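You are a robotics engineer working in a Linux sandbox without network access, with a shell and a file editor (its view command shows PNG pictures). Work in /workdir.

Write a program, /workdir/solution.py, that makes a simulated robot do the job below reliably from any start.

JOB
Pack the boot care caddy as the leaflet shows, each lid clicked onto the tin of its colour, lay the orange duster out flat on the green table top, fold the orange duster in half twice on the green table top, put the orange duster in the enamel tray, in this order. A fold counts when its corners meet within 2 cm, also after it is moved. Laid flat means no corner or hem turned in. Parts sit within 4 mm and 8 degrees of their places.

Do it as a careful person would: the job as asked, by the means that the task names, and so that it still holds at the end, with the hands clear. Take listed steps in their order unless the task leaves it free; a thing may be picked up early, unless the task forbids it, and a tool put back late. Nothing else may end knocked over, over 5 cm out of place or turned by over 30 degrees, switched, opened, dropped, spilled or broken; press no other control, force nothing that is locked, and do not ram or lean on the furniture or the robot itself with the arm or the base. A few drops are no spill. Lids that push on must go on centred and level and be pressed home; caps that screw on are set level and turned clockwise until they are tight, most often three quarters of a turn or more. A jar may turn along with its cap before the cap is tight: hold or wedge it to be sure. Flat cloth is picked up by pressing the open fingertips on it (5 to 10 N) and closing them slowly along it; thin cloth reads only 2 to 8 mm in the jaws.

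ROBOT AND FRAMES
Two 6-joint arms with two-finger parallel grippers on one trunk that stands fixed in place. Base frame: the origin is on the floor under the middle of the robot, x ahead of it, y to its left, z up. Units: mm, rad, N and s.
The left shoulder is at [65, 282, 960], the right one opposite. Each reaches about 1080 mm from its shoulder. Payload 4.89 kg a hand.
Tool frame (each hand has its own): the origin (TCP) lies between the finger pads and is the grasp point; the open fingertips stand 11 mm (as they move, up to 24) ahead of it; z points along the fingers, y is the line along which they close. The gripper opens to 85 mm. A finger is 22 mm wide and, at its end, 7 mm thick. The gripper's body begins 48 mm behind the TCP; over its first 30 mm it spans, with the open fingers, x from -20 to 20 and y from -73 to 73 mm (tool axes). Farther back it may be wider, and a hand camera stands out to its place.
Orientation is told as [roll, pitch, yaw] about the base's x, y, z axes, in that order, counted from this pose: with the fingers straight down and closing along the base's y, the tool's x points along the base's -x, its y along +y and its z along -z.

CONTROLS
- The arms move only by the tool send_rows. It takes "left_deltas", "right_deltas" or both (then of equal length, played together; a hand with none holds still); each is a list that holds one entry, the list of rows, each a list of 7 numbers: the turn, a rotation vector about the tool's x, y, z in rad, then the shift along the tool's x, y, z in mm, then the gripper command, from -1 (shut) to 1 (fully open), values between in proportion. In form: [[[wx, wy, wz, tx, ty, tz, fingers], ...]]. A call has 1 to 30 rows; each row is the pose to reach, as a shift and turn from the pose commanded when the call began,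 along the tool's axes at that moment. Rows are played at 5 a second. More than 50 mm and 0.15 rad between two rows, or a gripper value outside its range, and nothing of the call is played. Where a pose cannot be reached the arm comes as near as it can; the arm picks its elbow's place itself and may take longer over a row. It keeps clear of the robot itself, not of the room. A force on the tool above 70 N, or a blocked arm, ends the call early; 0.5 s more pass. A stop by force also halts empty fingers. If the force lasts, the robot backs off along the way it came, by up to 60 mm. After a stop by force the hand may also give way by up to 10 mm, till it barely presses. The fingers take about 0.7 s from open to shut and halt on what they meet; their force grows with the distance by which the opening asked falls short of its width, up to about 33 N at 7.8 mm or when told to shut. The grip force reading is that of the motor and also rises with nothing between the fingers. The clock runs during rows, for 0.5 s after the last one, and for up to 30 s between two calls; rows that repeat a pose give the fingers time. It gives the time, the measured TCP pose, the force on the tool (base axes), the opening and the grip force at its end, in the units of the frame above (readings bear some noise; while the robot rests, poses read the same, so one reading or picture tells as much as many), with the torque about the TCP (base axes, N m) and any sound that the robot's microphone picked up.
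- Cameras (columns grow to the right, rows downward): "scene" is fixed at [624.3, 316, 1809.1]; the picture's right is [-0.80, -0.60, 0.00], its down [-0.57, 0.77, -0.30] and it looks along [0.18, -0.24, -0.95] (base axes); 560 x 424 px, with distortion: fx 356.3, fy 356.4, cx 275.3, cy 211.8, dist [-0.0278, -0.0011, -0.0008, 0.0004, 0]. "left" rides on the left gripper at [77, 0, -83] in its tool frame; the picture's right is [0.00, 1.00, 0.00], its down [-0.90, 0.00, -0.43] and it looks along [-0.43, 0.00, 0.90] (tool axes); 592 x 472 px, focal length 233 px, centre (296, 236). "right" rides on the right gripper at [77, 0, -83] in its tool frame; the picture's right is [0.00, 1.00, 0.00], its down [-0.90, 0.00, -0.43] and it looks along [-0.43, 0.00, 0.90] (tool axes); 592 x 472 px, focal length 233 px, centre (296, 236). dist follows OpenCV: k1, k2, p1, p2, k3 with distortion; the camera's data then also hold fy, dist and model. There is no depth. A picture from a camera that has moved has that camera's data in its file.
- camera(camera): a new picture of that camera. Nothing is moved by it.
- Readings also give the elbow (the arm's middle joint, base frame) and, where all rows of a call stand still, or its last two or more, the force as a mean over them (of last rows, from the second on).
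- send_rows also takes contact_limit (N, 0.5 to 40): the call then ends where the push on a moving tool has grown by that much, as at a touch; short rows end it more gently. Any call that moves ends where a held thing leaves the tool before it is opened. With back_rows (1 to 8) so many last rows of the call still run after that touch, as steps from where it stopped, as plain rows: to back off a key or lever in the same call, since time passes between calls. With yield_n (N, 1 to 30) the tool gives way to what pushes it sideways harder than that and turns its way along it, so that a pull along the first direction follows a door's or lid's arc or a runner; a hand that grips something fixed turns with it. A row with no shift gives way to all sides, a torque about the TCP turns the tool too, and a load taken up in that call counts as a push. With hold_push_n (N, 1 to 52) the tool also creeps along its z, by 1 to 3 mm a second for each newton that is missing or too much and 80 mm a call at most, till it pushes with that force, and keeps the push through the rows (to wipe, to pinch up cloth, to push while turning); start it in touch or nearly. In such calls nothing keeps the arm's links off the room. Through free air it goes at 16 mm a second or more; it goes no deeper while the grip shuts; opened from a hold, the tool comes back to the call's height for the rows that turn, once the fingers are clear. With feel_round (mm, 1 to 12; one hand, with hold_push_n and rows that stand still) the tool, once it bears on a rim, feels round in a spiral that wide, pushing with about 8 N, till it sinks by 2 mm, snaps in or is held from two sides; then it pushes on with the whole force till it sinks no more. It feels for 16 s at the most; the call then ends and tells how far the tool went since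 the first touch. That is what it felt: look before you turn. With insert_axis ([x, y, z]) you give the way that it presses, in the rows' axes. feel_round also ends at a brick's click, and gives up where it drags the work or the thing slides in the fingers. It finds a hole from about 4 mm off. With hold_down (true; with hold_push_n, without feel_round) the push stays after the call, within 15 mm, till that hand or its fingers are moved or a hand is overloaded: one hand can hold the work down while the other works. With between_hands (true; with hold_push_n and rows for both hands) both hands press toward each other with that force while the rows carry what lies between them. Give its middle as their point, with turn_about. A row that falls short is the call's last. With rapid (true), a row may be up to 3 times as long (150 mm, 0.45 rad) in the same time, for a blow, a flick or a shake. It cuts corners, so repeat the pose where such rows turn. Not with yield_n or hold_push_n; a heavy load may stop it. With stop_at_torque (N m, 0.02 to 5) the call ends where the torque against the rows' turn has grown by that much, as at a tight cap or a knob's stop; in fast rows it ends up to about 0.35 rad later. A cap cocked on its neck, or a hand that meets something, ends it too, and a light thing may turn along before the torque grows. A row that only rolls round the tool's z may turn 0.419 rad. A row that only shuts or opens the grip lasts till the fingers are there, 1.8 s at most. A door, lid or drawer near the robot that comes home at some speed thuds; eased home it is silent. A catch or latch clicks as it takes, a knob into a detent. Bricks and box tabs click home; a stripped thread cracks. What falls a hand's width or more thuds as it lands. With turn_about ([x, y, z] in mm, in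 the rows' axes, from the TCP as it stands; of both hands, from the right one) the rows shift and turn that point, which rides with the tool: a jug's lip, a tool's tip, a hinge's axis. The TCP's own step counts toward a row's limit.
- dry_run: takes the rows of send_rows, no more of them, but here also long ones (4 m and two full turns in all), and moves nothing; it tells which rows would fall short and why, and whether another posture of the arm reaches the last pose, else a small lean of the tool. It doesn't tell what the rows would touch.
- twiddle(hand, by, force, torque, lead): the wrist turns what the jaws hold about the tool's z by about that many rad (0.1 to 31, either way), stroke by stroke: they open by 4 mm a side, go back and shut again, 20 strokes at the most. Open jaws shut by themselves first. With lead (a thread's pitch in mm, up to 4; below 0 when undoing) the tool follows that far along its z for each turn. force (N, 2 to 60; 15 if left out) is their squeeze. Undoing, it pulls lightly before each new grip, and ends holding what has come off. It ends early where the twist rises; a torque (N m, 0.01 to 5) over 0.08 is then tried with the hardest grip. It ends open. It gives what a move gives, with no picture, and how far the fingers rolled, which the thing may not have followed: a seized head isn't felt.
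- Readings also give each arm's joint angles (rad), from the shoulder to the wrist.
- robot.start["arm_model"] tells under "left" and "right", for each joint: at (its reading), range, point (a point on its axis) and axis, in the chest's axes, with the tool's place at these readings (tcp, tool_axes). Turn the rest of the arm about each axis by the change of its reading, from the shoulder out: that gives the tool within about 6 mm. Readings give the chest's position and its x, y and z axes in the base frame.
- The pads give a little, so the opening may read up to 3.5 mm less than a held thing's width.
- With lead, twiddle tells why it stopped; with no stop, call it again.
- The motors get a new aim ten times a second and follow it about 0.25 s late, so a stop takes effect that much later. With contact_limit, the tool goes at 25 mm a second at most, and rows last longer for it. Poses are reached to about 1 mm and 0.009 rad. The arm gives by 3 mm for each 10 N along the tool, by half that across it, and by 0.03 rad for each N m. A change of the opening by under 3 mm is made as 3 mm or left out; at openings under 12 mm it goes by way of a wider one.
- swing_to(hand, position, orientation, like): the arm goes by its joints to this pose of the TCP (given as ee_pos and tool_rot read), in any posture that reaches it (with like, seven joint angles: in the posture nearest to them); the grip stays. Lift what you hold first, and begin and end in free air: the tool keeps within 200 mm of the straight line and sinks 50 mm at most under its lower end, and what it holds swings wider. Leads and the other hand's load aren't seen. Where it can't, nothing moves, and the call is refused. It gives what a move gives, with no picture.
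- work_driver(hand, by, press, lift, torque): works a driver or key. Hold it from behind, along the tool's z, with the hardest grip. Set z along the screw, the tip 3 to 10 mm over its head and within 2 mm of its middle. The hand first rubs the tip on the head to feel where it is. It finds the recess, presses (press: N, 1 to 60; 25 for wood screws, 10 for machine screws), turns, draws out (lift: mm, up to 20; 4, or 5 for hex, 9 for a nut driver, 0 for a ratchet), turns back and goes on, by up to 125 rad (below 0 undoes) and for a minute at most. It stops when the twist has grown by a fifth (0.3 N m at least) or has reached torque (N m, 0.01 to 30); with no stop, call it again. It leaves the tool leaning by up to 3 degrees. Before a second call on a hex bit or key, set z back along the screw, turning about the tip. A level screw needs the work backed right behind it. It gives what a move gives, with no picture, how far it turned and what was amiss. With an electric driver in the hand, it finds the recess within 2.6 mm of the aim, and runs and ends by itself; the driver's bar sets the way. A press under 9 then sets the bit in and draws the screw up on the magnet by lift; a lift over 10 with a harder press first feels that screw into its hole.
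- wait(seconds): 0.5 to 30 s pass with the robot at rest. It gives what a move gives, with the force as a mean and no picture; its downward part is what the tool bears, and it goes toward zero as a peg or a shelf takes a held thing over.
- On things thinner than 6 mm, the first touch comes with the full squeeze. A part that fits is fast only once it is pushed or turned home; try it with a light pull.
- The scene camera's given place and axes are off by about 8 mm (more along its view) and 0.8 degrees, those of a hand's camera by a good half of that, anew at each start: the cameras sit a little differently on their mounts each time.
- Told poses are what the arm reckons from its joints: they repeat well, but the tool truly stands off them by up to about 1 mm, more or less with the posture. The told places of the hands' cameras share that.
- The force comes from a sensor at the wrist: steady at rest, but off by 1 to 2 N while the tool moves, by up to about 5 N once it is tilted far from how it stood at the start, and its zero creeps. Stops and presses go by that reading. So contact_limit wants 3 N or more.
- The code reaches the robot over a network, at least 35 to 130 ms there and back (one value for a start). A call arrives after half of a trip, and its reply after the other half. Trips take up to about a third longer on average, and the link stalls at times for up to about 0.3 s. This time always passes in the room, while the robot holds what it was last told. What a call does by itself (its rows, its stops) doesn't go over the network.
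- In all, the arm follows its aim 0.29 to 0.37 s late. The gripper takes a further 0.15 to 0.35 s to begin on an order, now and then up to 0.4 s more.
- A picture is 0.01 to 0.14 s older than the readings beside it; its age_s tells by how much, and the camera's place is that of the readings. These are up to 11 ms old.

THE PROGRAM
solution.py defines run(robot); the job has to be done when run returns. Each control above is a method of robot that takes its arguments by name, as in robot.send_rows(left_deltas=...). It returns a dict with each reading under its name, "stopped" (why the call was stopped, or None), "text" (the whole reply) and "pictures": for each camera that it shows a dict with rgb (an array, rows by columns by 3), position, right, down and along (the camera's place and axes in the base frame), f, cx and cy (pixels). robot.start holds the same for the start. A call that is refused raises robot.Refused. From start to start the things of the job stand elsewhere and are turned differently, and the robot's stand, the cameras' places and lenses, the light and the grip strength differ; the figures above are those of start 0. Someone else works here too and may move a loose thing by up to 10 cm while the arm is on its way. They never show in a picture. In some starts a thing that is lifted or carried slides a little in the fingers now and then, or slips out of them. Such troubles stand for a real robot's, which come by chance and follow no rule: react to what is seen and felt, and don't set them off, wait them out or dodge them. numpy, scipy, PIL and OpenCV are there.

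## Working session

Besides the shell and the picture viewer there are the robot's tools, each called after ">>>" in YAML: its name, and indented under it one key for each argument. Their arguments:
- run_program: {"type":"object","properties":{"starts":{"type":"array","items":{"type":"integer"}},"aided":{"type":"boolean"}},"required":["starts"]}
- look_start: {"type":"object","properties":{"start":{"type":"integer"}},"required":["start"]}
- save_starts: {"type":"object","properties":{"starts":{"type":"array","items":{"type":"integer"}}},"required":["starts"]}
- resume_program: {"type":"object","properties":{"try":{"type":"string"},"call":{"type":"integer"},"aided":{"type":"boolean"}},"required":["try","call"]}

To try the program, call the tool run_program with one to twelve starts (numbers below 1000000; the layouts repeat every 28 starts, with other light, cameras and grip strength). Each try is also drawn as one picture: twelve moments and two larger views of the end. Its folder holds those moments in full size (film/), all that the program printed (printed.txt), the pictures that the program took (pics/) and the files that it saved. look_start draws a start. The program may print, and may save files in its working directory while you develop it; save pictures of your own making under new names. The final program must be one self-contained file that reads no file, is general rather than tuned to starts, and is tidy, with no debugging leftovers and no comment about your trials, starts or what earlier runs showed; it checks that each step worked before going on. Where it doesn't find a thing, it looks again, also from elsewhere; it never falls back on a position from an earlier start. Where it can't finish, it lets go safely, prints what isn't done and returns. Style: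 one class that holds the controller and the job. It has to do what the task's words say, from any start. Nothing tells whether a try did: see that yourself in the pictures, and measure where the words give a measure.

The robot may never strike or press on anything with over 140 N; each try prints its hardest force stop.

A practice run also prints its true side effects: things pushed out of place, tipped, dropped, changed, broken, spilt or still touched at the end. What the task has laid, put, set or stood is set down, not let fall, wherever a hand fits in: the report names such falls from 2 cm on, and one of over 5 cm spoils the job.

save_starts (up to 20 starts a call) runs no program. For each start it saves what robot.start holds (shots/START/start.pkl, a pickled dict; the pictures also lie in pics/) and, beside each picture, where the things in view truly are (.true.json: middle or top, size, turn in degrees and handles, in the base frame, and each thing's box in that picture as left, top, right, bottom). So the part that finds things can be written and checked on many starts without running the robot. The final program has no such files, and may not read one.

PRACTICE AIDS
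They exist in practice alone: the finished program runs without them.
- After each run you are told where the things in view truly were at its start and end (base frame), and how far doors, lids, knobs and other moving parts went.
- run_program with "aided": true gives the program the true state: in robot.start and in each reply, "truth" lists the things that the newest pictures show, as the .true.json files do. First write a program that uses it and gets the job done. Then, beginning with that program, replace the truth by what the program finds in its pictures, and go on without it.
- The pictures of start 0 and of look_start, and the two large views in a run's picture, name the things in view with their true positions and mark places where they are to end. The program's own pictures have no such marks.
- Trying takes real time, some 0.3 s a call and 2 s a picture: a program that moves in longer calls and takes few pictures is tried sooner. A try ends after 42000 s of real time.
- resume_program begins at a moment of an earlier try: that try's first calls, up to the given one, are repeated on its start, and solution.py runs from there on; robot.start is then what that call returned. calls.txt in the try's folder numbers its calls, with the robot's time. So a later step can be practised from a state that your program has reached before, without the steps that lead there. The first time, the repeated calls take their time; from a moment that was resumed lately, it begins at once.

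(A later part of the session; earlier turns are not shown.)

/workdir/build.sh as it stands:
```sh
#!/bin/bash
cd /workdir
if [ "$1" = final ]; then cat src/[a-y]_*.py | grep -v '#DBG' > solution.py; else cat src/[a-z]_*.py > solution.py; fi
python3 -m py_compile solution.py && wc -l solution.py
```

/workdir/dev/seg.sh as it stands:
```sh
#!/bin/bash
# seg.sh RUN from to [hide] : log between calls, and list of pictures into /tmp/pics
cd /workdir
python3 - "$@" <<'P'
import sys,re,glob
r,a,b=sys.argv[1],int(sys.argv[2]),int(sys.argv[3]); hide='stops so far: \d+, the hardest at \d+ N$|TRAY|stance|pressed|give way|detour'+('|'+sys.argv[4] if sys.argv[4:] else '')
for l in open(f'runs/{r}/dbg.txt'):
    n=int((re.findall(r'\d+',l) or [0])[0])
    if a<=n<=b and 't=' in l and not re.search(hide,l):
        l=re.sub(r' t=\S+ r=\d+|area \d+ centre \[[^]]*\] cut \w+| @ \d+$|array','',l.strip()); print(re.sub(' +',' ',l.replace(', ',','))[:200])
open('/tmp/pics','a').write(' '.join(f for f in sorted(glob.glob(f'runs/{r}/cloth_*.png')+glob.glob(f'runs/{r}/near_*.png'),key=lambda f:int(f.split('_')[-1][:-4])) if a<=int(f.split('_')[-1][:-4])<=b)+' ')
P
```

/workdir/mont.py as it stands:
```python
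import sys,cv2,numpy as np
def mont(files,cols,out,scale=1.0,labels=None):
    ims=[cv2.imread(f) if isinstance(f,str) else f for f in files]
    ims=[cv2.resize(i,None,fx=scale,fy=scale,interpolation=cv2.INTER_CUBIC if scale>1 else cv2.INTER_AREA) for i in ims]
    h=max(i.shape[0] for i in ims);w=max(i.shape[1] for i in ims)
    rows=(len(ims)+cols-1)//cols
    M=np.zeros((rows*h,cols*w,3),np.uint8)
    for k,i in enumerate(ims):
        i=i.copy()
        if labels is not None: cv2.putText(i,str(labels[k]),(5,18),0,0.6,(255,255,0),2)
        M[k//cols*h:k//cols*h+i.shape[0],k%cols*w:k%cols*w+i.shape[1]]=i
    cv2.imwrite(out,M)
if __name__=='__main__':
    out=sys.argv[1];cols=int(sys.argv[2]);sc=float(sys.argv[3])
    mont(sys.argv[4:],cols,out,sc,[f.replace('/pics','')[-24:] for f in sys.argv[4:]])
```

```bash
cd /workdir; cat src/a_head.py src/b_motion.py; cat src/z_debug.py
```

```text
"""Packs the boot care caddy, then flattens and folds the duster and lays it in the tray."""
import itertools
import re
from types import SimpleNamespace

import cv2
import numpy as np
from scipy import ndimage
from scipy.optimize import least_squares
from scipy.spatial.transform import Rotation

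TABLE, TABLE_DEPTH = 740.0, 520.0
UP = np.array([0.0, 0.0, 1.0])
DOWNWARD = np.diag([-1.0, 1.0, -1.0])
SIDE, OTHER = {"left": 1, "right": -1}, {"left": "right", "right": "left"}
LENS = np.array([77.0, 0.0, -83.0])

# Half length, half width and height of each shape, whose frame sits in the middle of its foot.
SIZE = {"caddy": (125, 58, 26), "tin": (25, 25, 34), "lid": (28.5, 28.5, 12),
        "brush": (48, 14, 34), "bottle": (14, 14, 75), "tray": (100, 95, 25), "top": (300, 260, 30)}
# Where the foot of each part belongs in the caddy's frame, in the order of the leaflet.
SEATS = {"black tin": (-92, 22, 12), "red tin": (-24, 22, 12), "green tin": (44, 22, 12),
         "black lid": (-92, 22, 38), "red lid": (-24, 22, 38), "green lid": (44, 22, 38),
         "black brush": (-62, -35, 12), "yellow brush": (62, -35, 12), "oil bottle": (103, 22, 12)}
# Height of the fingertips over the foot of a part when it is gripped.
GRIP_HEIGHT = {"tin": 18, "lid": 2, "brush": 19, "bottle": 27}
# Tilts in degrees at which a fallen part may be set down: it rights itself, or lies ready for the next grip.
RESTS = {"tin": (0, 30, 90), "lid": (0, 30, 50, 66, 90), "brush": (0, 87), "bottle": (0,)}
CADDY, TRAY = "wooden caddy", "white tray"
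# The length of the duster's side, and how far from the sides its corners are held.
SHEET, INSET = 300.0, 16.0
# How often the duster is looked at and worked on before it is given up.
ROUNDS = 70
# The bottle's outline as radius and height, from its foot to the top of its cap.
BOTTLE = np.array([(0, 0.9), (14, 0.9), (14, 15.3), (14, 44), (13.8, 51), (8.8, 62.5), (8.8, 73.6), (0, 73.6)])


def unit(v):
    return v / np.maximum(np.linalg.norm(v, axis=-1, keepdims=True), 1e-9)


def turn(vector):
    return Rotation.from_rotvec(vector).as_matrix()


def spin(angle):
    return turn(angle * UP)


def wrap(angle):
    return (angle + np.pi) % (2 * np.pi) - np.pi


def snap(angle, base, parts=4):
    """The nearest to an angle of the headings that divide the circle into equal parts, starting at base."""
    return angle + wrap(parts * (base - angle)) / parts


def heading(v):
    return np.arctan2(v[1], v[0])


def ramp(x, low, high):
    return np.clip((x - low) / (high - low), 0, 1)


def toward(angle):
    return np.array([np.cos(angle), np.sin(angle)])


def patch(xs, ys):
    """Points that cover a level rectangle."""
    return np.array(list(itertools.product(np.linspace(*xs, 7), np.linspace(*ys, 7))))


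def depth_in(rim, place):
    """How far a place lies within an outline."""
    return cv2.pointPolygonTest(rim.astype(np.float32), tuple(map(float, place)), True)


def at(xy, z):
    return np.array([xy[0], xy[1], z], float)


def shape_of(name):
    return name.split()[-1]


def circle(radius, z, count, centre=(0, 0)):
    """Points on a level circle, with their tangents."""
    angles = (np.arange(count) + 0.5) * 2 * np.pi / count
    out = np.stack([np.cos(angles), np.sin(angles), 0 * angles], 1)
    return at(centre, z) + radius * out, np.cross(UP, out)


def stretch(a, b, count):
    """Points along a straight edge, short of its ends, with their tangents."""
    a, b = np.asarray(a, float), np.asarray(b, float)
    share = (np.arange(count)[:, None] + 1) / (count + 1)
    return a + share * (b - a), np.tile(unit(b - a), (count, 1))


def rectangle(half_x, half_y, z, gap, centre=(0, 0)):
    """The four sides of a level rectangle, counter-clockwise."""
    corners = [at(centre, z) + (sx * half_x, sy * half_y, 0) for sx, sy in ((-1, -1), (1, -1), (1, 1), (-1, 1))]
    return [stretch(a, b, max(4, int(np.linalg.norm(b - a) / gap)))
            for a, b in zip(corners, corners[1:] + corners[:1])]


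def distance_to(shape, points, hollow=False):
    """Signed distance from points, given in a shape's frame, to its bounding solid or to the walls of that."""
    half_x, half_y, height = SIZE[shape]
    if half_x == half_y:
        radius = np.interp(points[..., 2], *BOTTLE[4:7].T[::-1]) if shape == "bottle" else half_x
        sides = [np.hypot(points[..., 0], points[..., 1]) - radius]
    else:
        sides = [abs(points[..., 0]) - half_x, abs(points[..., 1]) - half_y]
    if hollow:
        sides = [abs(np.max(sides, 0) + 6) - 6]
    sides = np.stack(sides + [abs(points[..., 2] - height / 2) - height / 2])
    return np.linalg.norm(np.maximum(sides, 0), axis=0) + np.minimum(sides.max(0), 0)


def outline(name, eye):
    """Edges of a thing as seen from eye: points, tangents and whether they brighten outward."""
    shape, edges = shape_of(name), []
    if shape == "lid":
        edges = [(*circle(16.75, 12, 36), 1), (*circle(20.3, 12, 36), -1)]
    elif shape == "tin":
        far = np.linalg.norm(eye) > 170
        edges = [(*circle(24.6, 34, 48), -1)] + [(*circle(22.15, 34, 48), 1)] * int(far and name != "green tin")
    elif name == "black brush":
        edges = [(*side, 0) for side in rectangle(46.7, 13.2, 33.8, 4) for _ in range(3 if side[1][0, 1] else 1)]
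    elif shape == "brush":
        for top, low in zip(rectangle(47.5, 13.7, 33.3, 4), rectangle(47.7, 14, 20, 4)):
            facing = np.cross(top[1][0], UP) @ (eye - top[0][0]) > 0
            side = top if not facing else (low[0][::2], low[1][::2])
            edges += [(*side, 0)] * (3 if side[1][0, 1] else 1)
    elif shape == "tray":
        for top, low in zip(rectangle(100, 95, 25, 8), rectangle(100, 95, 1, 8)):
            points, tangents = low if np.cross(top[1][0], UP) @ (eye - top[0][0]) > 0 else top
            edges += [(points[2:-2], tangents[2:-2], -1)]
    elif shape == "caddy":
        for top, low in zip(rectangle(125.2, 58.2, 26, 6), rectangle(125, 58, 0, 12)):
            facing = np.cross(top[1][0], UP) @ (eye - top[0][0]) > 0
            edges += [(*top, 0)] + [(*low, 0)] * int(facing)
        for part, seat in SEATS.items():
            if shape_of(part) == "brush":
                edges += [(*side, 0) for side in rectangle(48.8, 14.85, 26, 6, seat)]
            elif shape_of(part) != "lid":
                radius = SIZE[shape_of(part)][0] * 1.012 + 0.35
                edges += [(*circle(radius, 26, int(radius * 1.2), seat), 0)]
    else:
        rim, tangents = circle(1, 0, 28)
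        facing = []
        for (r0, z0), (r1, z1) in zip(BOTTLE, BOTTLE[1:]):
            facing.append((z1 - z0) * (rim @ eye - r0) - (r1 - r0) * (eye[2] - z0) > 0)
            limb = (r0 + (r1 - r0) * (eye[2] - z0) / (z1 - z0)) / np.hypot(*eye[:2]) if z1 > z0 else 2
            for side in (-1, 1) if abs(limb) < 1 else ():
                out = spin(heading(eye) + side * np.arccos(limb))[:, 0]
                edges += [(*stretch(r0 * out + z0 * UP, r1 * out + z1 * UP, int((z1 - z0) / 3)), 0)]
        for (r, z), below, above in zip(BOTTLE[1:], facing, facing[1:]):
            shown = (below != above) | (below & (z in BOTTLE[[2, 3, 5], 1]))
            edges += [((r * rim + z * UP)[shown], tangents[shown], 0)]
    points, tangents = (np.concatenate([edge[k] for edge in edges]) for k in (0, 1))
    return points, tangents, np.concatenate([np.full(len(edge[0]), edge[2]) for edge in edges])


def skin(name, stand_off=0):
    """Points all over a part, counted from its middle, with their normals and the names of their looks.
    The larger the stand-off, the more of them lie on its edges."""
    (colour, shape), height = name.split(), SIZE[shape_of(name)][2]
    points = np.random.default_rng(0).uniform(-70, 70, (90000, 3)) + height / 2 * UP
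    points = points[abs(distance_to(shape, points) - stand_off) < 1][:360]
    depth = distance_to(shape, points)
    normals = unit(np.stack([distance_to(shape, points + step) - depth for step in 0.01 * np.eye(3)], 1))
    points -= depth[:, None] * normals
    radius, z, top = np.hypot(*points.T[:2]), points[:, 2], normals[:, 2] > 0.5
    colour = colour.replace("green", "emerald")
    looks = {"lid": np.where(top & (abs(radius - 18.5) < 2), "ring", colour),
             "tin": np.select([top & (radius > 22), top], ["ring", colour.replace("emerald", "pale")], colour),
             "brush": np.where(z < 20, *(("black bristles", "plain black") if colour == "black" else ("white bristles", colour))),
             "bottle": np.select([z > 62.5, abs(z - 29.5) < 14.5], ["black", "pale"], "brown")}[shape]
    return points - height / 2 * UP, normals, looks


def fingertip(width):
    """How far the fingertips stand ahead of the TCP at this opening."""
    return np.sqrt(57.0 ** 2 - (width / 2 - 5) ** 2) - 31.9


def hand_hulls(width):
    """Corners of convex pieces that together cover the gripper, in the tool frame."""
    tip, half = fingertip(width), width / 2
    pieces = [[(11, half, tip), (11, half + 7, tip), (11, half, tip - 38), (11, half + 11, tip - 33)],
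              [(14, half + 2, tip - 38), (14, half + 24, tip - 33), (20, half, tip - 46),
               (20, 8, -58), (14, half + 30, tip - 52), (14, max(half + 31, 50), -62)]]
    hulls = [np.array([(sx * x, side * y, z) for x, y, z in piece for sx in (-1, 1)], float)
             for piece in pieces for side in (-1, 1)]
    return hulls + [np.array(list(itertools.product((-30, 30), (-36, 36), (-70, -54))), float)]


def tool_axes(yaw, pitch=0.0):
    """Fingers down, the camera's side facing away from yaw; pitch leans the fingertips toward yaw."""
    return spin(yaw) @ turn((0, -pitch, 0)) @ DOWNWARD


def pointing(direction, lean):
    """The rotation vector that leans downward fingers so far toward a heading."""
    return lean * np.cross(at(toward(direction), 0), UP)


def split(axes):
    """The level rotation vector and the yaw that make up a tool's orientation."""
    sideways = np.cross(-UP, axes[:, 2])
    lean = unit(sideways) * np.arctan2(np.linalg.norm(sideways), -axes[2, 2])
    return lean, heading(-(turn(-lean) @ axes)[:, 0])


def compose(outer, inner):
    return outer[0] + outer[1] @ inner[0], outer[1] @ inner[1]


def invert(pose):
    return -pose[0] @ pose[1], pose[1].T


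def raised(pose, by):
    return pose[0] + by * UP, pose[1]


class Job:
    """The controller and the job."""

    def __init__(self, robot):
        self.robot = robot
        self.state = dict(robot.start)
        self.opening = {hand: 85.0 for hand in SIDE}
        self.table_colour, self.mount, self.calibrated = {}, {}, set()
        self.heard = []
        self.things, self.packed = {}, []
        self.table = None
        self.packer = "left"
        self.pinched = {}
        self.largest, self.tried = 0.0, []
        self.ground = self.bench = self.duster = None
        self.lifts, self.misses, self.loose = itertools.count(), 0, 0.0

    # ---------------------------------------------------------------- moving

    def pose(self, hand):
        axes = Rotation.from_euler("xyz", self.state[hand + "_tool_rot"]).as_matrix() @ DOWNWARD
        return np.array(self.state[hand + "_ee_pos"], float), axes

    def width(self, hand):
        return float(np.clip(self.state[hand + "_width"], 0, 85))

    def force(self, hand):
        return np.array(self.state[hand + "_contact_force"], float)

    def shoulder(self, hand):
        return np.array(self.state["chest position"]) + (60, 420 * SIDE[hand], 0)

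    def posture(self, hand, pose):
        """The stretch from shoulder to wrist, the arm's heading and the wrist's roll and bend for a tool pose."""
        position, axes = pose
        x, y, z = position - 242 * axes[:, 2] - self.shoulder(hand)
        radius = np.sqrt(max(x * x + y * y - 133.5 ** 2, 1))
        bearing = np.arctan2(y, x) + SIDE[hand] * np.arctan2(133.5, radius)
        cos, sin = np.cos(bearing), np.sin(bearing)
        link = axes.T @ (-sin, cos, 0)
        link = np.array([-link[1], link[0], 0]) / max(np.hypot(link[0], link[1]), 1e-6)
        offset = 100 * axes @ link
        out = offset[0] * cos + offset[1] * sin
        reach = np.hypot(radius - out, z - offset[2])
        forearm = np.arccos(np.clip((reach ** 2 + 392 ** 2 - 425 ** 2) / (2 * 392 * reach), -1, 1))
        bend = np.arctan2(radius - out, z - offset[2]) + forearm + np.arctan2(offset[2], out)
        return reach, bearing, np.arctan2(link[1], -link[0]), bend

    def reaches(self, hand, pose, margin=0):
        reach, _, roll, bend = self.posture(hand, pose)
        return 170 < reach < 811 - margin and abs(roll) < 2.75 and bend < 4.68

    def limbs(self, hand, pose):
        """Balls that cover the forearm, wrist and hand at a tool pose, as centres and radii."""
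        position, axes = pose
        bearing = spin(self.posture(hand, pose)[1])
        inward = -SIDE[hand] * bearing[:, 1]
        link = unit(np.cross(axes[:, 2], bearing[:, 1])) * np.sign(-axes[2, 2])
        third = position - 242 * axes[:, 2]
        second = third - 100 * link
        first = second - 127 * inward
        span = first - self.shoulder(hand)
        length = min(np.linalg.norm(span), 816)
        along = (length ** 2 + 425 ** 2 - 392 ** 2) / (2 * length)
        elbow = (self.shoulder(hand) + along * unit(span)
                 + np.sqrt(max(425 ** 2 - along ** 2, 0)) * np.cross(unit(span), bearing[:, 1]))
        pieces = [(elbow, first, 46), (first - 20 * inward, second, 48), (second - 20 * link, third, 48),
                  (third - 20 * axes[:, 2], position - 80 * axes[:, 2], 48),
                  (position + axes @ (0, -35, -40), position + axes @ (0, 35, -40), 25),
                  (position + axes @ (40, 0, -110), position + axes @ LENS, 32)]
        return (np.concatenate([np.linspace(a, b, 8) for a, b, _ in pieces]),
                np.repeat([radius for *_, radius in pieces], 8))

    def gap(self, poses):
        """The room between the two arms at these tool poses; a hand without one stays where it is."""
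        (left, left_radii), (right, right_radii) = (self.limbs(hand, poses.get(hand) or self.pose(hand)) for hand in SIDE)
        return (np.linalg.norm(left[:, None] - right, axis=-1) - left_radii[:, None] - right_radii).min()

    def passable(self, tracks):
        """Tells whether the arms keep clear of each other along these tracks."""
        least = min(12, self.gap({}) - 3)
        return all(self.gap({hand: row[:2] for hand, row in zip(tracks, rows)}) >= least for rows in zip(*tracks.values()))

    def dodge(self, hand, track):
        """A free hand's track, bent round the other arm where it is high enough; it ends as near to its goal as it can."""
        rows = [(*self.pose(hand), track[0][2])] + track
        for size, angle in itertools.product((45, 90, 160, 260), (0, 0.8, -0.8, 1.6, -1.6, 2.4, -2.4)):
            offset = at(size * toward(SIDE[hand] * (np.pi / 2 + angle)), 0)
            poses = self.route(hand, [(position + ramp(position[2] - TABLE, 45, 130) * offset, axes) for position, axes, _ in rows], 49)
< truncated lines 321-326 >
...(*pose, track[-1][2]) for pose in poses + poses[-1:] * 2]
        raise RuntimeError("the arms would meet")

    def path(self, hand, start, goal, step=45.0):
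        """Poses from start to goal, turning the way round that the wrist allows."""
        (lean0, yaw0), (lean1, yaw1) = split(start[1]), split(goal[1])
        (bearing0, roll0), (bearing1, roll1) = self.posture(hand, start)[1:3], self.posture(hand, goal)[1:3]
        likely = wrap(bearing1 - bearing0) - (roll1 - roll0)
        swing = likely + wrap(yaw1 - yaw0 - likely)
        count = int(max(np.linalg.norm(goal[0] - start[0]) / step,
                        np.hypot(swing, np.linalg.norm(lean1 - lean0)) / 0.135)) + 1
        poses = []
        for share in np.arange(1, count + 1) / count:
            position = start[0] + share * (goal[0] - start[0])
            axes = turn(lean0 + share * (lean1 - lean0)) @ tool_axes(yaw0 + share * swing)
            poses.append((position, axes))
        return poses

    def within_reach(self, hand, pose):
        """The pose, drawn toward the shoulder as far as the arm needs."""
        inward = unit((self.shoulder(hand) - pose[0]) * (1, 1, 0))
        for _ in range(3):
            pose = pose[0] + inward * max(self.posture(hand, pose)[0] - 812, 0), pose[1]
        return pose

    def subdivide(self, tracks):
        """The tracks, with rows put in wherever a step is longer than the robot takes."""
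        fine = {hand: [(*self.pose(hand), None)] for hand in tracks}
        for rows in zip(*tracks.values()):
            steps = [(*done[-1][:2], row[0] - done[-1][0], Rotation.from_matrix(row[1] @ done[-1][1].T).as_rotvec(), row[2])
                     for done, row in zip(fine.values(), rows)]
            count = 1 + int(max(max(np.linalg.norm(step[2]) / 49.5, np.linalg.norm(step[3]) / 0.147) for step in steps))
            for done, (position, axes, shift, twist, opening) in zip(fine.values(), steps):
                done += [(position + share * shift, turn(share * twist) @ axes, opening) for share in np.arange(1, count + 1) / count]
        return {hand: track[1:] for hand, track in fine.items()}

    def play(self, tracks, **options):
        """Plays each hand's list of (position, axes, opening); tells why it stopped early, if it did.
        It goes on where only cloth that was not meant to be held has left the fingers."""
        count = max(map(len, tracks.values()))
        tracks = self.subdivide({hand: track + track[-1:] * (count - len(track)) for hand, track in tracks.items()})
        if not self.passable(tracks):
            if options or any(hand in self.pinched for hand in tracks):
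                raise RuntimeError("the arms would meet")
            return any([self.play({hand: self.dodge(hand, track)}) for hand, track in tracks.items()])
        origins, count = {hand: self.pose(hand) for hand in SIDE}, max(map(len, tracks.values()))
        for first in range(0, count, 30):
            deltas = {}
            for hand, track in tracks.items():
                rows, (origin, frame) = track[first:first + 30], origins[hand]
                deltas[hand + "_deltas"] = [[[*Rotation.from_matrix(frame.T @ axes).as_rotvec().tolist(),
                                              *((position - origin) @ frame).tolist(), 2 * opening / 85 - 1]
                                             for position, axes, opening in rows]]
                origins[hand], self.opening[hand] = rows[-1][:2], rows[-1][2]
            self.state.update(self.robot.send_rows(**deltas, **options))
            self.heard += [line for line in self.state["text"].splitlines() if line.startswith("heard")]
            brushed = re.search(r"row (\d+).*left the tool", self.state["text"])
            if brushed and self.bench and not self.pinched and first + int(brushed[1]) < count:
                return self.play({hand: track[first + int(brushed[1]):] for hand, track in tracks.items()}, **options)
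            if self.state["stopped"]:
                break
        return self.state["stopped"]

    def route(self, hand, goals, step=45.0):
        poses = [self.pose(hand)]
        for goal in goals:
            poses += self.path(hand, poses[-1], goal, step)
        rows = poses[:1]
        for pose in poses[1:]:
            rows += self.path(hand, rows[-1], self.within_reach(hand, pose), 49.0)
        return rows[1:]

    def move(self, hand, *goals, opening=None, step=45.0, settle=0, **options):
        opening = self.opening[hand] if opening is None else float(opening)
        track = [(*pose, opening) for pose in self.route(hand, goals, step)]
        return self.play({hand: track + track[-1:] * settle}, **options)

    def grip(self, hand, opening, rows=2):
        return self.play({hand: [(*self.pose(hand), float(opening))] * rows})

    def travel(self, hand, goal, height, **options):
        """Goes to a pose with the TCP no lower than height while it moves sideways."""
        here = self.pose(hand)
        goals = [raised(here, height - here[0][2])] if here[0][2] < height - 2 else []
        goals += [raised(goal, height - goal[0][2])] if goal[0][2] < height - 2 else []
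        return self.move(hand, *goals, goal, **options)

    def press(self, hand, force, rows, **options):
        """Pushes straight down with this force."""
        position, axes = self.pose(hand)
        return self.play({hand: [(position, axes, self.opening[hand])] * rows},
                         hold_push_n=force, insert_axis=(-UP @ axes).tolist(), **options)

    def park(self, hand):
        """Takes a hand out of the way, high up in front of its own shoulder."""
        place = at(self.shoulder(hand) + (400, 0, 0), TABLE + 290)
        if np.linalg.norm(self.pose(hand)[0] - place) > 20:
            self.travel(hand, (place, tool_axes(0)), TABLE + 160)

    def clearance(self, points, things):
        """How far points are from these things and from the leaflets behind the table."""
        gaps = [self.table.back - 35 + 0.25 * (points[:, 2] - TABLE) - points @ self.table.axes[:, 1]]
        gaps += [distance_to(shape_of(name), (points - position) @ axes, name == TRAY) for name, (position, axes) in things.items()]
        return np.min(gaps, 0)

    def room(self, pose, opening, things):
        """How much room the hand has at a pose."""
        hulls = hand_hulls(opening)
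        local = np.concatenate([((hull[:, None] + hull) / 2)[np.triu_indices(len(hull))] for hull in hulls] + [[LENS]])
        near = {name: place for name, place in things.items()
                if np.linalg.norm(place[0][:2] - pose[0][:2]) < 130 + SIZE[shape_of(name)][0]}
        gaps = self.clearance(pose[0] + local @ pose[1].T, near)
        return min(gaps[:-1].min(), gaps[-1] - 30)



import time, pickle, traceback
np.set_printoptions(precision=1, suppress=True, linewidth=200)
NAMES={'boot care caddy':'wooden caddy','black polish tin':'black tin','red polish tin':'red tin','green polish tin':'green tin','black tin lid':'black lid','red tin lid':'red lid','green tin lid':'green lid','black shoe brush':'black brush','yellow shoe brush':'yellow brush','leather oil bottle':'oil bottle'}
TRUTH={}; LOG=[]; T0=time.time()
def dprint(*a,**k):
    with open('dbg.txt','a') as f: print(*a,file=f)
class Spy:
    def __init__(s,r):
        s.r=r; s.start=r.start; s.Refused=r.Refused; s.n=0; s.take(r.start)
    def take(s,o):
        t=o.get('truth') or []
        for x in (t if isinstance(t,list) else t['things']): TRUTH[NAMES.get(x['name'],x['name'])]=dict(x,call=s.n)
        s.t=o.get('time_s',getattr(s,'t',0))
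    def __getattr__(s,k):
        def f(**kw):
            s.n+=1; o=getattr(s.r,k)(**kw); s.take(o)
            extra=[l for l in o['text'].split('\n') if l and 'joints allow' not in l and 'force on the tool changed' not in l and not l.startswith(('left_','right_','chest','time_s','truth')) ] if k!='camera' else []
            if extra: dprint(f'   [{s.n} t={s.t}]',' | '.join(extra)[:330],flush=True)
            return o
        return f
def _P(self,*a): dprint(f'{self.robot.n:3} t={self.robot.t:.0f} r={time.time()-T0:.0f}',*a,flush=True)
def _err(name,pose):
    t=TRUTH.get(name)
    if not t: return ''
    c=pose[0]+pose[1][:,2]*SIZE[shape_of(name)][2]/2
    y=np.degrees(wrap(2*(heading(pose[1][:,0])-np.radians(t['yaw'])))/2) if shape_of(name) in('caddy','brush') else 0
    return f"err {c-t['centre']} yaw {y:.1f} tilt {np.degrees(np.arccos(min(pose[1][2,2],1))):.1f}/{t['tilt']} @{t['call']}"
def dbg(self,tag,name,*a):
    h=self.packer; _P(self,tag,name,*a,'F',self.force(h),'w',self.width(h))
def dbg_hand(self,name,view,firm,fit,exp):
    R=self.pose(self.packer)[1]
    _P(self,' inhand',name,*[f and f'e {f.error:.2f} s {f.support:.2f} d {(f.pose[0]-exp[0])@R} {np.degrees(Rotation.from_matrix(f.pose[1]@exp[1].T).as_rotvec()@R[:,1]):.1f} |' for f in(firm,fit)],'exp',_err(name,exp))
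def dbg_sits(self,name,view,f,others):
    s=self.seat(name)
    _P(self,' SITS',name,f and f'e {f.error:.2f} s {f.support:.2f} shown {f.shown:.2f} col {self.colour_match(view,name,f.pose,others):.2f} d {f.pose[0]-s[0]}',_err(name,s))
def dbg_caddy(self,view,fit):
    _P(self,' caddy',fit and (f'sup {fit.support:.2f} shown {fit.shown:.2f}',_err(CADDY,fit.pose)))
def dbg_plan(self,name,p):
    _P(self,'TOOK',name,p and f'pitch {np.degrees(np.arcsin(p.hold[1][0,2])):.0f} hold {p.hold[0]} room {p.take.room:.1f} {p.put.room:.1f} roll {np.degrees(p.put.roll):.1f} w {self.width(self.packer)}',name in self.things and _err(name,self.things[name]))
def dbg_stray(self,name,pose):
    t=TRUTH.get(name)
    if t: _P(self,'STRAY',name,0,1,'tilt',t['tilt'],'z',t['centre'][2]-740-SIZE[shape_of(name)][2]/2,'in caddy',(t['centre']-self.things[CADDY][0])@self.things[CADDY][1])
    _P(self,'LOCATE',f"{max([f[0] for f in self.found],default=0):.2f}",pose and t and f"d{np.linalg.norm(pose[0]+pose[1][:,2]*SIZE[shape_of(name)][2]/2-t['centre']):.0f}",pose and f"t{np.degrees(np.arccos(min(pose[1][2,2],1))):.0f}")
Job.dbg_stray=dbg_stray
def dbg_survey(self):
    _P(self,'mount',{h:m*[1,1,1,1e3,1e3,1e3] for h,m in self.mount.items()},self.table and (self.table.axes[:,1]*100,self.table.low,self.table.high))
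    for n in [CADDY,*SEATS]: dprint('    ',n,_err(n,self.things[n]) if n in self.things else 'MISSING')
for f in (dbg_sits,dbg,dbg_hand,dbg_caddy,dbg_plan,dbg_survey): setattr(Job,f.__name__,f)
Job.P=_P
_look=Job.look
def look(self,c):
    v=_look(self,c)
    for e in LOG: e['extra'].pop('ground',None)
    LOG.append(dict(call=self.robot.n,camera=c,hands=v.hands,mount=dict(self.mount),things=dict(self.things),packed=list(self.packed),table=self.table,truth={k:x for k,x in TRUTH.items()},colour=dict(self.table_colour),extra=dict(bench=self.bench,duster=self.duster,loose=self.loose,ground=self.ground,pinched=dict(self.pinched))))
    pickle.dump(LOG,open('log.pkl','wb')); return v
Job.look=look
import base64
def DT():
    d=TRUTH.get('orange duster',{}); return np.array(d.get('own_corners',np.zeros((4,3))),float)
def dbg2(self,tag):
    _P(self,tag,*[f'{h} tip {self.tip(h)} F {self.force(h)} w {self.width(h)} |' for h in SIDE if self.opening[h]<60])
def dbg_cloth(self,seen,droop=None):
    d=TRUTH.get('orange duster',{})
    _P(self,'CLOTH',seen and f'area {seen.area:.0f} centre {seen.centre} cut {seen.cut}','open',d.get('lies_open'),'top',d.get('top_z'),DT().astype(int).tolist(),'@',d.get('call'))
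    if seen is None: return
    c=np.round(seen.centre); c[0]-=40*(droop is not None); pl=self.grid(c,220,1)
    im=np.ascontiguousarray(self.plan_view(seen.view,pl,TABLE+2,np.asarray(seen.view.lens['rgb']))[0][::-1,::-1,::-1])
    px=lambda p:(int(220-(p[1]-c[1])),int(220-(p[0]-c[0])))
    for q in seen.rim[::4]: cv2.circle(im,px(q),0,(255,255,0),-1)
    for k,q in enumerate(DT()): cv2.circle(im,px(q),3,(255,0,0),1); cv2.putText(im,f'{k}:{q[2]-740:.0f}',px(q+(0,-5,0)),0,.4,(255,0,0),1)
    cv2.putText(im,f"{self.robot.n} c{c.astype(int)} A{seen.area/900:.0f} open {d.get('lies_open')} top {d.get('top_z',0)-740:.0f}",(3,432),0,.45,(0,0,0),1)
    self.last=(im,px,f'cloth_{self.robot.n:03}.png'); cv2.imwrite(self.last[2],im)
def dbg_raw(self,*hands):
    if not RAW: return
    for h in hands:
        v=self.look(h); im=np.ascontiguousarray(np.asarray(v.lens['rgb'])[:,:,::-1]).copy()
        for k,q in enumerate(DT()): cv2.circle(im,tuple(self.project(v,q).round().astype(int).tolist()),3,(255,0,0),1)
        im=cv2.resize(im[110:470,116:476],(440,440),interpolation=cv2.INTER_CUBIC)[::-1,::-1].copy()
        cv2.imwrite(f'near_{self.robot.n:03}.png',cv2.putText(im,h,(3,432),0,.6,(0,255,255),1))
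    self.dbg_cloth(None)
RAW=False; Job.dbg_raw=dbg_raw
def dbg_tray(self,f):
    t=TRUTH.get('enamel tray',{}); _P(self,'TRAY',f and f'{f.error:.2f} {f.support:.2f} {f.shown:.2f} {f.pose[0]} {np.degrees(heading(f.pose[1][:,0])):.0f}',t.get('centre'),t.get('yaw'))
BUDGET=1200
def dbg_round(self,done):
    c=DT(); D=np.linalg.norm(c[:,None]-c,axis=-1); d=TRUTH.get('orange duster',{})
    _P(self,'ROUND done',done,'open',d.get('lies_open'),'top',d.get('top_z',740)-740,'pairs',np.sort(D[np.triu_indices(4,1)]).round())
    if done<4 and self.robot.t>BUDGET+400*(done>0): raise SystemError('budget')
Job.dbg_round=dbg_round
def dbg_hang(self):
    if HANG: self.look('scene'); self.dbg2('hang'); self.dbg_cloth(None)
HANG=False
def dbg_peek(self,hands,tag):
    if not PEEK: return
    for h in hands:
        v=self.look(h); c=self.project(v,self.tip(h)).round().astype(int); half=130
        im=np.ascontiguousarray(np.asarray(v.lens['rgb'])[max(c[1]-half,0):c[1]+half,max(c[0]-half,0):c[0]+half,::-1])
        im=cv2.resize(im,(440,440),interpolation=cv2.INTER_CUBIC)[::-1,::-1].copy()
        cv2.imwrite(f'near_{self.robot.n:03}.png',cv2.putText(im,h+' '+tag,(3,432),0,.6,(0,255,255),1))
    self.dbg_cloth(None)
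PEEK=False; Job.dbg_peek=dbg_peek
Job.dbg_tray=dbg_tray; Job.dbg_hang=dbg_hang
def dbg_spots(self,spots,best):
    _P(self,'stance',best and {h:(round(np.degrees(wrap(w.yaw))),round(np.degrees(w.pitch))) for h,w in best[1].items()},best and round(best[0]))
    if not hasattr(self,"last"): return
    im,px,name=self.last
    for h,(p,u,*_) in spots.items():
        cv2.arrowedLine(im,px(p-23*u),px(p+23*u),(0,0,255) if h=='right' else (0,160,0),2)
    cv2.imwrite(name,im)
Job.dbg_spots=dbg_spots
Job.dbg2=dbg2; Job.dbg_cloth=dbg_cloth
def run(robot):
    try:
        j=Job(Spy(robot))
        if robot.start['time_s']>1:
            states=pickle.loads(base64.b64decode(STATE))
            e=states[min(states,key=lambda t:abs(t-robot.start['time_s']))] if len(states)>1 else list(states.values())[0]
            for k,v in e.items(): setattr(j,k,v)
            for h in SIDE: j.opening[h]=0. if j.width(h)<12 else j.width(h)
            experiment(j)
        elif 'fresh' in globals(): fresh(j)
        else: j.run()
    except Exception: print(traceback.format_exc()[-60:]); dprint(traceback.format_exc())
```

```bash
cd /workdir; grep -h "edge\|bench" runs/087_start380/dbg.txt runs/087_start390/dbg.txt runs/087_start395/dbg.txt runs/087_start398/dbg.txt | cut -c1-200; rm -f /tmp/pics; dev/seg.sh 087_start380 290 356 2>/dev/null; dev/seg.sh 087_start390 300 340 2>/dev/null; python3 mont.py v/a.png 4 0.9 $(cat /tmp/pics)
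```

```text
154 t=246 r=274 edge points 204 92.0000000000002 89.99999999999999
154 t=246 r=274 edge 91.54393263680177 89.83241859946381 [73.1 87.4 92.8 93.5]
154 t=246 r=274 bench [512.3  90. ] 32.05403305775102 33.334698742047095
156 t=244 r=275 edge points 230 144.00000000000014 89.99999999999999
156 t=244 r=275 edge 140.48918359742228 90.00069119928163 [120.5 135.  141.  141.5]
156 t=244 r=275 bench [628.  140.5] 80.66262933055764 10.556028388767123
165 t=264 r=293 edge points 230 143.98934108038637 90.00069119928163
165 t=264 r=293 edge 139.79556822919398 90.0415004388072 [120.8 133.1 140.2 140.8]
165 t=264 r=293 bench [535.9 140.2] 47.660622404181765 29.0406760434714
160 t=272 r=286 edge points 149 589.495287554631 -0.8882369995117254
160 t=272 r=286 edge 589.9889772215358 0.01722323296955613 [576.6 589.3 590.4 591. ]
160 t=272 r=286 bench [590.   48.2] 160.01252745580868 -31.2516636580809
169 t=291 r=302 edge points 138 592.0665722535424 0.01722323296955613
169 t=291 r=302 edge 590.0666089075302 0.01723006315852279 [568.6 589.6 590.6 591.1]
169 t=291 r=302 bench [590.1  36.2] 10.860699009959532 18.95929368902557
164 t=266 r=297 edge points 150 595.9999999999999 -1.9738928024388945e-14
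164 t=266 r=297 edge 591.0563077530383 -0.13836346598597157 [574.3 589.4 591.5 591.8]
164 t=266 r=297 bench [591.1   2.6] 100.1820988681187 -14.304838294870478
173 t=284 r=313 edge points 148 595.4657100258833 -0.13836346598597157
173 t=284 r=313 edge 591.4657902632473 -0.13811074971967494 [573.  590.5 591.9 592. ]
173 t=284 r=313 bench [591.5  -1.4] 5.186153778731011 33.1852573094168
296 CLOTH open 0.49 top 757.0 [[669,123,748],[658,122,741],[369,126,741],[373,123,742]]
296 frame 89.8 149 306 area 49.2 fill 0.969 blunt [3.9 2.2 4.4 2.8] [91. 85. 87. 86.] 462
296 ROUND done 2 open 0.49 top 17.0 pairs [ 5. 13. 285. 289. 296. 300.]
302 glided left tip [564.3 297.2 741. ] F [-0.6 0.6 7.6] w 0.0 | right tip [466.6 202.2 743.6] F [ 2.1 -1.5 9.6] w 0.0 |
306 CLOTH open 0.53 top 755.0 [[443,98,747],[440,107,741],[442,396,741],[439,392,742]]
306 frame 90.3 306 151 area 49.3 fill 0.962 blunt [3.6 3.7 3.6 4. ] [85. 87. 79. 91.] 394
306 ROUND done 2 open 0.53 top 15.0 pairs [ 5. 11. 285. 289. 294. 298.]
306 present 299.6090868552295 [ -0.4 -34.7] -0.49999999999999434
312 glided left tip [466.2 123.4 746.1] F [ 0.7 2.3 10.4] w 0.0 | right tip [568.8 124. 740.6] F [-0.3 3.1 10.5] w 0.0 |
316 CLOTH open 0.53 top 755.0 [[442,64,741],[440,74,736],[443,365,741],[440,361,742]]
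316 present 299.6090868552295 [-0.1 -3.7] 0.0
316 clasp {'left': ([454.9, 81.1]),'right': ([570.7, 85.4])} {'left': 1.25,'right': 1.25} 44
[317 t=627.6] left hand out of reach,approached as far as the arm can: row 23 (row 23: the arm would meet the robot's body; short by 8.0 mm and 0.052 rad)
[318 t=628.8] left hand out of reach,approached as far as the arm can: row 2 (row 2: the arm would meet the robot's body; short by 24.0 mm and 0.052 rad)
[319 t=629.9] left hand out of reach,approached as far as the arm can: row 1 (row 1: the arm would meet the robot's body; short by 5.0 mm and 0.017 rad)
[320 t=631.5] left hand out of reach,approached as far as the arm can: row 1 (row 1: the arm would meet the robot's body; short by 27.0 mm and 0.07 rad)
[321 t=633.0] left hand out of reach,approached as far as the arm can: row 1 (row 1: the arm would meet the robot's body; short by 5.0 mm and 0.017 rad)
[322 t=634.6] left hand out of reach,approached as far as the arm can: row 1 (row 1: the arm would meet the robot's body; short by 4.0 mm and 0.017 rad)
325 clasped left tip [454.8 81.6 741. ] F [-0.3 -0.9 0.1] w 0.0 | right tip [570.8 85.4 741. ] F [-1.6 0.4 -0.5] w 0.0 |
327 TROUBLE the duster's corners were not caught 0 ['finish_duster','fold_second','fold','raise_hem','clasp']
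330 CLOTH open 0.5 top 754.0 [[403,75,744],[403,84,740],[452,370,741],[449,366,742]]
330 frame 80.8 304 151 area 46.2 fill 0.91 blunt [4.6 6.4 3.1 4. ] [75. 95. 81. 91.] juts 434
330 ROUND done 2 open 0.5 top 14.0 pairs [ 5. 10. 286. 290. 295. 299.]
330 present 297.0 [13.9 -6.9] 9.0
336 glided left tip [462.5 116.4 748.5] F [ 0.2 -0.7 -0.6] w 0.0 | right tip [567.4 118.9 740.6] F [-3.3 1. 10.1] w 0.0 |
340 CLOTH open 0.49 top 754.0 [[439,64,721],[438,73,721],[444,356,741],[440,352,741]]
340 present 297.0 [ 0.9 -1.3] 0.49999999999999434
340 clasp {'left': ([451.9, 81.1]),'right': ([569. , 85.4])} {'left': 1.25,'right': 1.25} 44
[341 t=683.6] left hand out of reach,approached as far as the arm can: row 23 (row 23: the arm would meet the robot's body; short by 8.0 mm and 0.052 rad)
[342 t=684.8] left hand out of reach,approached as far as the arm can: row 2 (row 2: the arm would meet the robot's body; short by 23.0 mm and 0.035 rad)
[343 t=685.9] left hand out of reach,approached as far as the arm can: row 1 (row 1: the arm would meet the robot's body; short by 5.0 mm and 0.017 rad)
[344 t=687.5] left hand out of reach,approached as far as the arm can: row 1 (row 1: the arm would meet the robot's body; short by 27.0 mm and 0.07 rad)
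[345 t=689.0] left hand out of reach,approached as far as the arm can: row 1 (row 1: the arm would meet the robot's body; short by 4.0 mm and 0.017 rad)
[346 t=690.8] left hand out of reach,approached as far as the arm can: row 2 (row 2: the arm would meet the robot's body; short by 37.0 mm and 0.087 rad)
349 clasped left tip [451.7 81.6 740.6] F [-0.4 -1.2 0. ] w 0.0 | right tip [568.6 85.5 740.9] F [-1.5 0.1 -0.6] w 0.0 |
351 TROUBLE the duster's corners were not caught 0 ['finish_duster','fold_second','fold','raise_hem','clasp']
354 CLOTH open 0.48 top 754.0 [[413,67,726],[417,73,722],[447,357,741],[443,352,742]]
354 frame 84.3 276 151 area 43.3 fill 0.937 blunt [4.5 4.1 3.6 4.4] [77. 97. 80. 90.] juts 420
354 ROUND done 0 open 0.48 top 14.0 pairs [ 6. 8. 281. 286. 287. 292.]
305 CLOTH open 0.53 top 756.0 [[687,168,743],[687,178,741],[394,170,741],[394,167,747]]
305 frame 90.5 154 313 area 50.5 fill 0.946 blunt [4.1 2.5 3.8 3.1] [87. 89. 75. 86.] 472
305 ROUND done 2 open 0.53 top 16.0 pairs [ 7. 10. 293. 293. 293. 293.]
311 glided left tip [588.2 350.4 740.7] F [-0.8 1.6 10.3] w 0.0 | right tip [488.6 252. 743.5] F [ 2.9 -1. 9.7] w 0.0 |
315 CLOTH open 0.5 top 757.0 [[461,152,743],[471,152,741],[463,443,741],[461,443,746]]
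315 frame 90.5 309 156 area 50.9 fill 0.947 blunt [2.3 2.8 3.9 4.3] [90. 81. 81. 87.] 399
315 ROUND done 2 open 0.5 top 17.0 pairs [ 5. 10. 291. 291. 291. 291.]
315 present 299.5341563359399 [ -1.2 -38.7] -0.49999999999999434
321 glided left tip [485.9 173.1 743.9] F [ 1.2 1.8 11. ] w 0.0 | right tip [585.8 173.9 742.2] F [0.6 2.5 9.7] w 0.0 |
325 CLOTH open 0.49 top 756.0 [[460,117,729],[470,119,727],[464,409,741],[461,408,748]]
325 present 299.5341563359399 [-0.3 -3.1] 0.0
325 clasp {'left': ([475.1,131. ]),'right': ([596.1,135.9])} {'left': 1.25,'right': 1.25} 44
[326 t=642.6] left hand out of reach,approached as far as the arm can: row 23 (row 23: the arm would meet the robot's body; short by 4.0 mm and 0.017 rad)
[327 t=643.8] left hand out of reach,approached as far as the arm can: row 2 (row 2: the arm would meet the robot's body; short by 23.0 mm and 0.035 rad)
[328 t=644.9] left hand out of reach,approached as far as the arm can: row 1 (row 1: the arm would meet the robot's body; short by 6.0 mm and 0.017 rad)
[329 t=646.5] left hand out of reach,approached as far as the arm can: row 1 (row 1: the arm would meet the robot's body; short by 27.0 mm and 0.07 rad)
[330 t=648.1] left hand out of reach,approached as far as the arm can: row 1 (row 1: the arm would meet the robot's body; short by 5.0 mm and 0.017 rad)
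[331 t=650.0] left hand out of reach,approached as far as the arm can: row 1 (row 1: the arm would meet the robot's body; short by 10.0 mm and 0.017 rad)
[332 t=651.8] left hand out of reach,approached as far as the arm can: row 2 (row 2: the arm would meet the robot's body; short by 18.0 mm and 0.035 rad)
334 clasped left tip [475.5 131.1 741.4] F [ 2.1 -0.6 -0.1] w 0.0 | right tip [595.7 136.3 740.5] F [ 1.2 3.8 -1. ] w 0.0 |
336 TROUBLE the duster's corners were not caught 0 ['finish_duster','fold_second','fold','raise_hem','clasp']
339 CLOTH open 0.48 top 756.0 [[461,120,719],[469,125,717],[463,406,741],[460,404,748]]
339 frame 90.5 282 155 area 46.4 fill 0.957 blunt [1.8 5.4 3.1 3.3] [89. 88. 84. 89.] juts 398
339 ROUND done 0 open 0.48 top 16.0 pairs [ 8. 10. 281. 282. 285. 287.]
```

View /workdir/v/a.png

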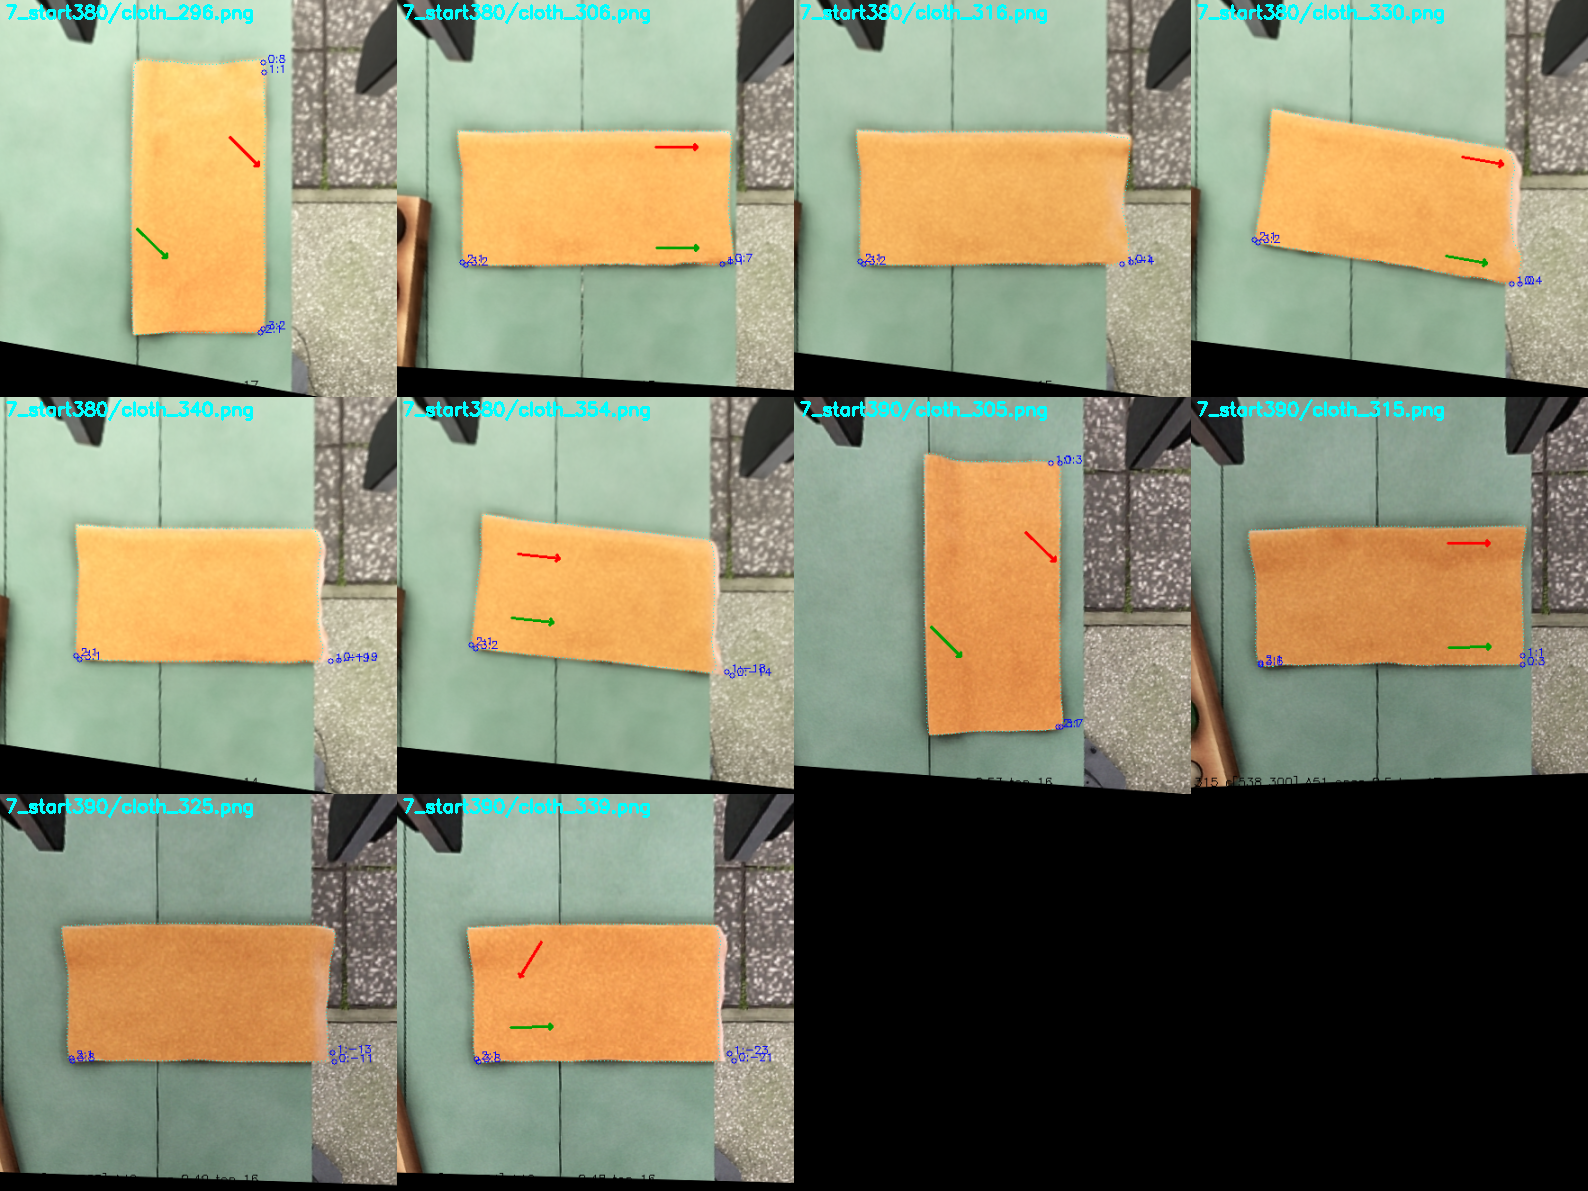

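```bash
cd /workdir; grep -c "meet the" runs/0[78]*/dbg.txt | grep -v ":0"; grep -h -o "([^)]*meet the[^;]*;" runs/0[5-8]*/dbg.txt | sed 's/row [0-9]*//' | sort | uniq -c; grep -h "out of reach" runs/087*/dbg.txt | grep -v "meet the" | cut -c1-220 | head -20; cat dev/lab2.py; cat dev/res.sh; ls dev
```

```text
runs/078_start306/dbg.txt:3
runs/080_start352/dbg.txt:2
runs/087_start371/dbg.txt:1
runs/087_start380/dbg.txt:15
runs/087_start390/dbg.txt:16
      1 (: the arm would meet the other arm;
     36 (: the arm would meet the robot's body;
   [166 t=272.6] left hand out of reach, approached as far as the arm can: row 11 (row 11: joint 3 at its end (1 is at the shoulder); short by 3.0 mm and 0.0 rad)
def snapshot(j,tag,hands=('right',),box=(200,380,206,386)):
    for h in hands:
        v=j.look(h); a,b,c,d=box
        im=cv2.resize(np.ascontiguousarray(np.asarray(v.lens['rgb'])[a:b,c:d,::-1]),(440,440),interpolation=cv2.INTER_CUBIC)
        cv2.imwrite(f'near_{j.robot.n:03}.png',cv2.putText(im,h+' '+tag,(3,432),0,.6,(0,255,255),1))
    d=TRUTH['orange duster']; j.P('SNAP',tag,'open',d['lies_open'],'top',d['top_z']-740,(DT()-(0,0,740)).astype(int).tolist(),'@',d['call'])
def wrapsnap(name,after=True,hands=('right',),box=(170,350,206,386)):
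    f=getattr(Job,name)
    def g(s,*a,**k):
        r=f(s,*a,**k); snapshot(s,name,hands,box); return r
    setattr(Job,name,g)
HANG=False
#!/bin/bash
# res.sh EXPFILE RUN... : solution for resumed tries (state of the last look of each run)
cd /workdir; ./build.sh >/dev/null
X=$1; shift
python3 - "$@" >> solution.py <<'P'
import sys,pickle,base64
S={}
for r in sys.argv[1:]:
    r,_,c=r.partition(':')
    L=pickle.load(open(f'/workdir/runs/{r}/log.pkl','rb')); e=L[-1]
    lines=[l.split() for l in open(f'/workdir/runs/{r}/calls.txt') if l.split() and l.split()[0].isdigit()]
    t=float([l for l in lines if not c or l[0]==c][-1][1])
    S[t]=dict(mount=e['mount'],things=e['things'],packed=e['packed'],table=e['table'],table_colour=e['colour'],calibrated=set(e['mount']),**e.get('extra',{}))
print('STATE=',repr(base64.b64encode(pickle.dumps(S)).decode()))
P
cat $X >> solution.py; python3 -m py_compile solution.py
clasp.inc
colstat.py
cur.py
e1.py
e2.py
e3.py
e4.py
e5.py
e6.py
e_caddy_v1.txt
ed.py
f_cloth_v1.txt
f_cloth_v2.txt
f_cloth_v3.txt
f_cloth_v4.txt
fake.py
foldsum.py
front.inc
kin0.py
lab.py
lab2.py
nip.inc
off.py
res.sh
seg.sh
sh.sh
show.sh
side.inc
sil.pkl
slips.py
stowsum.py
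stray.sh
stroke.inc
sum.sh
t1.py
t10.py
t11.py
t12.py
t13.py
t14.py
t15.py
t16.py
t17.py
t18.py
t19.py
t2.py
t20.py
t21.py
t22.py
t23.py
t24.py
t25.py
t26.py
t27.py
t28.py
t3.py
t4.py
t40.py
t41.py
t42.py
t43.py
t44.py
t45.py
t46.py
t5.py
t50.py
t51.py
t52.py
t53.py
t54.py
t55.py
t56.py
t57.py
t58.py
t6.py
t7.py
t8.py
t9.py
tidy.inc
tmp.py
tmp.tmpl
ut.py
x.sh
x1.py
x10.tmpl
x11.tmpl
x12.tmpl
x13.tmpl
x14.tmpl
x15.tmpl
x16.tmpl
x17.tmpl
x18.tmpl
x19.tmpl
x2.py
x20.tmpl
x21.tmpl
x22.tmpl
x23.tmpl
x24.tmpl
x25.tmpl
x26.tmpl
x27.body
x27.tmpl
x28.tmpl
x29.tmpl
x3.py
x30.tmpl
x31.tmpl
x32.tmpl
x33.tmpl
x34.tmpl
x35.tmpl
x36.tmpl
x4.py
x5.py
x6.py
x7.py
x8.py
x9.tmpl
xlib.py
```

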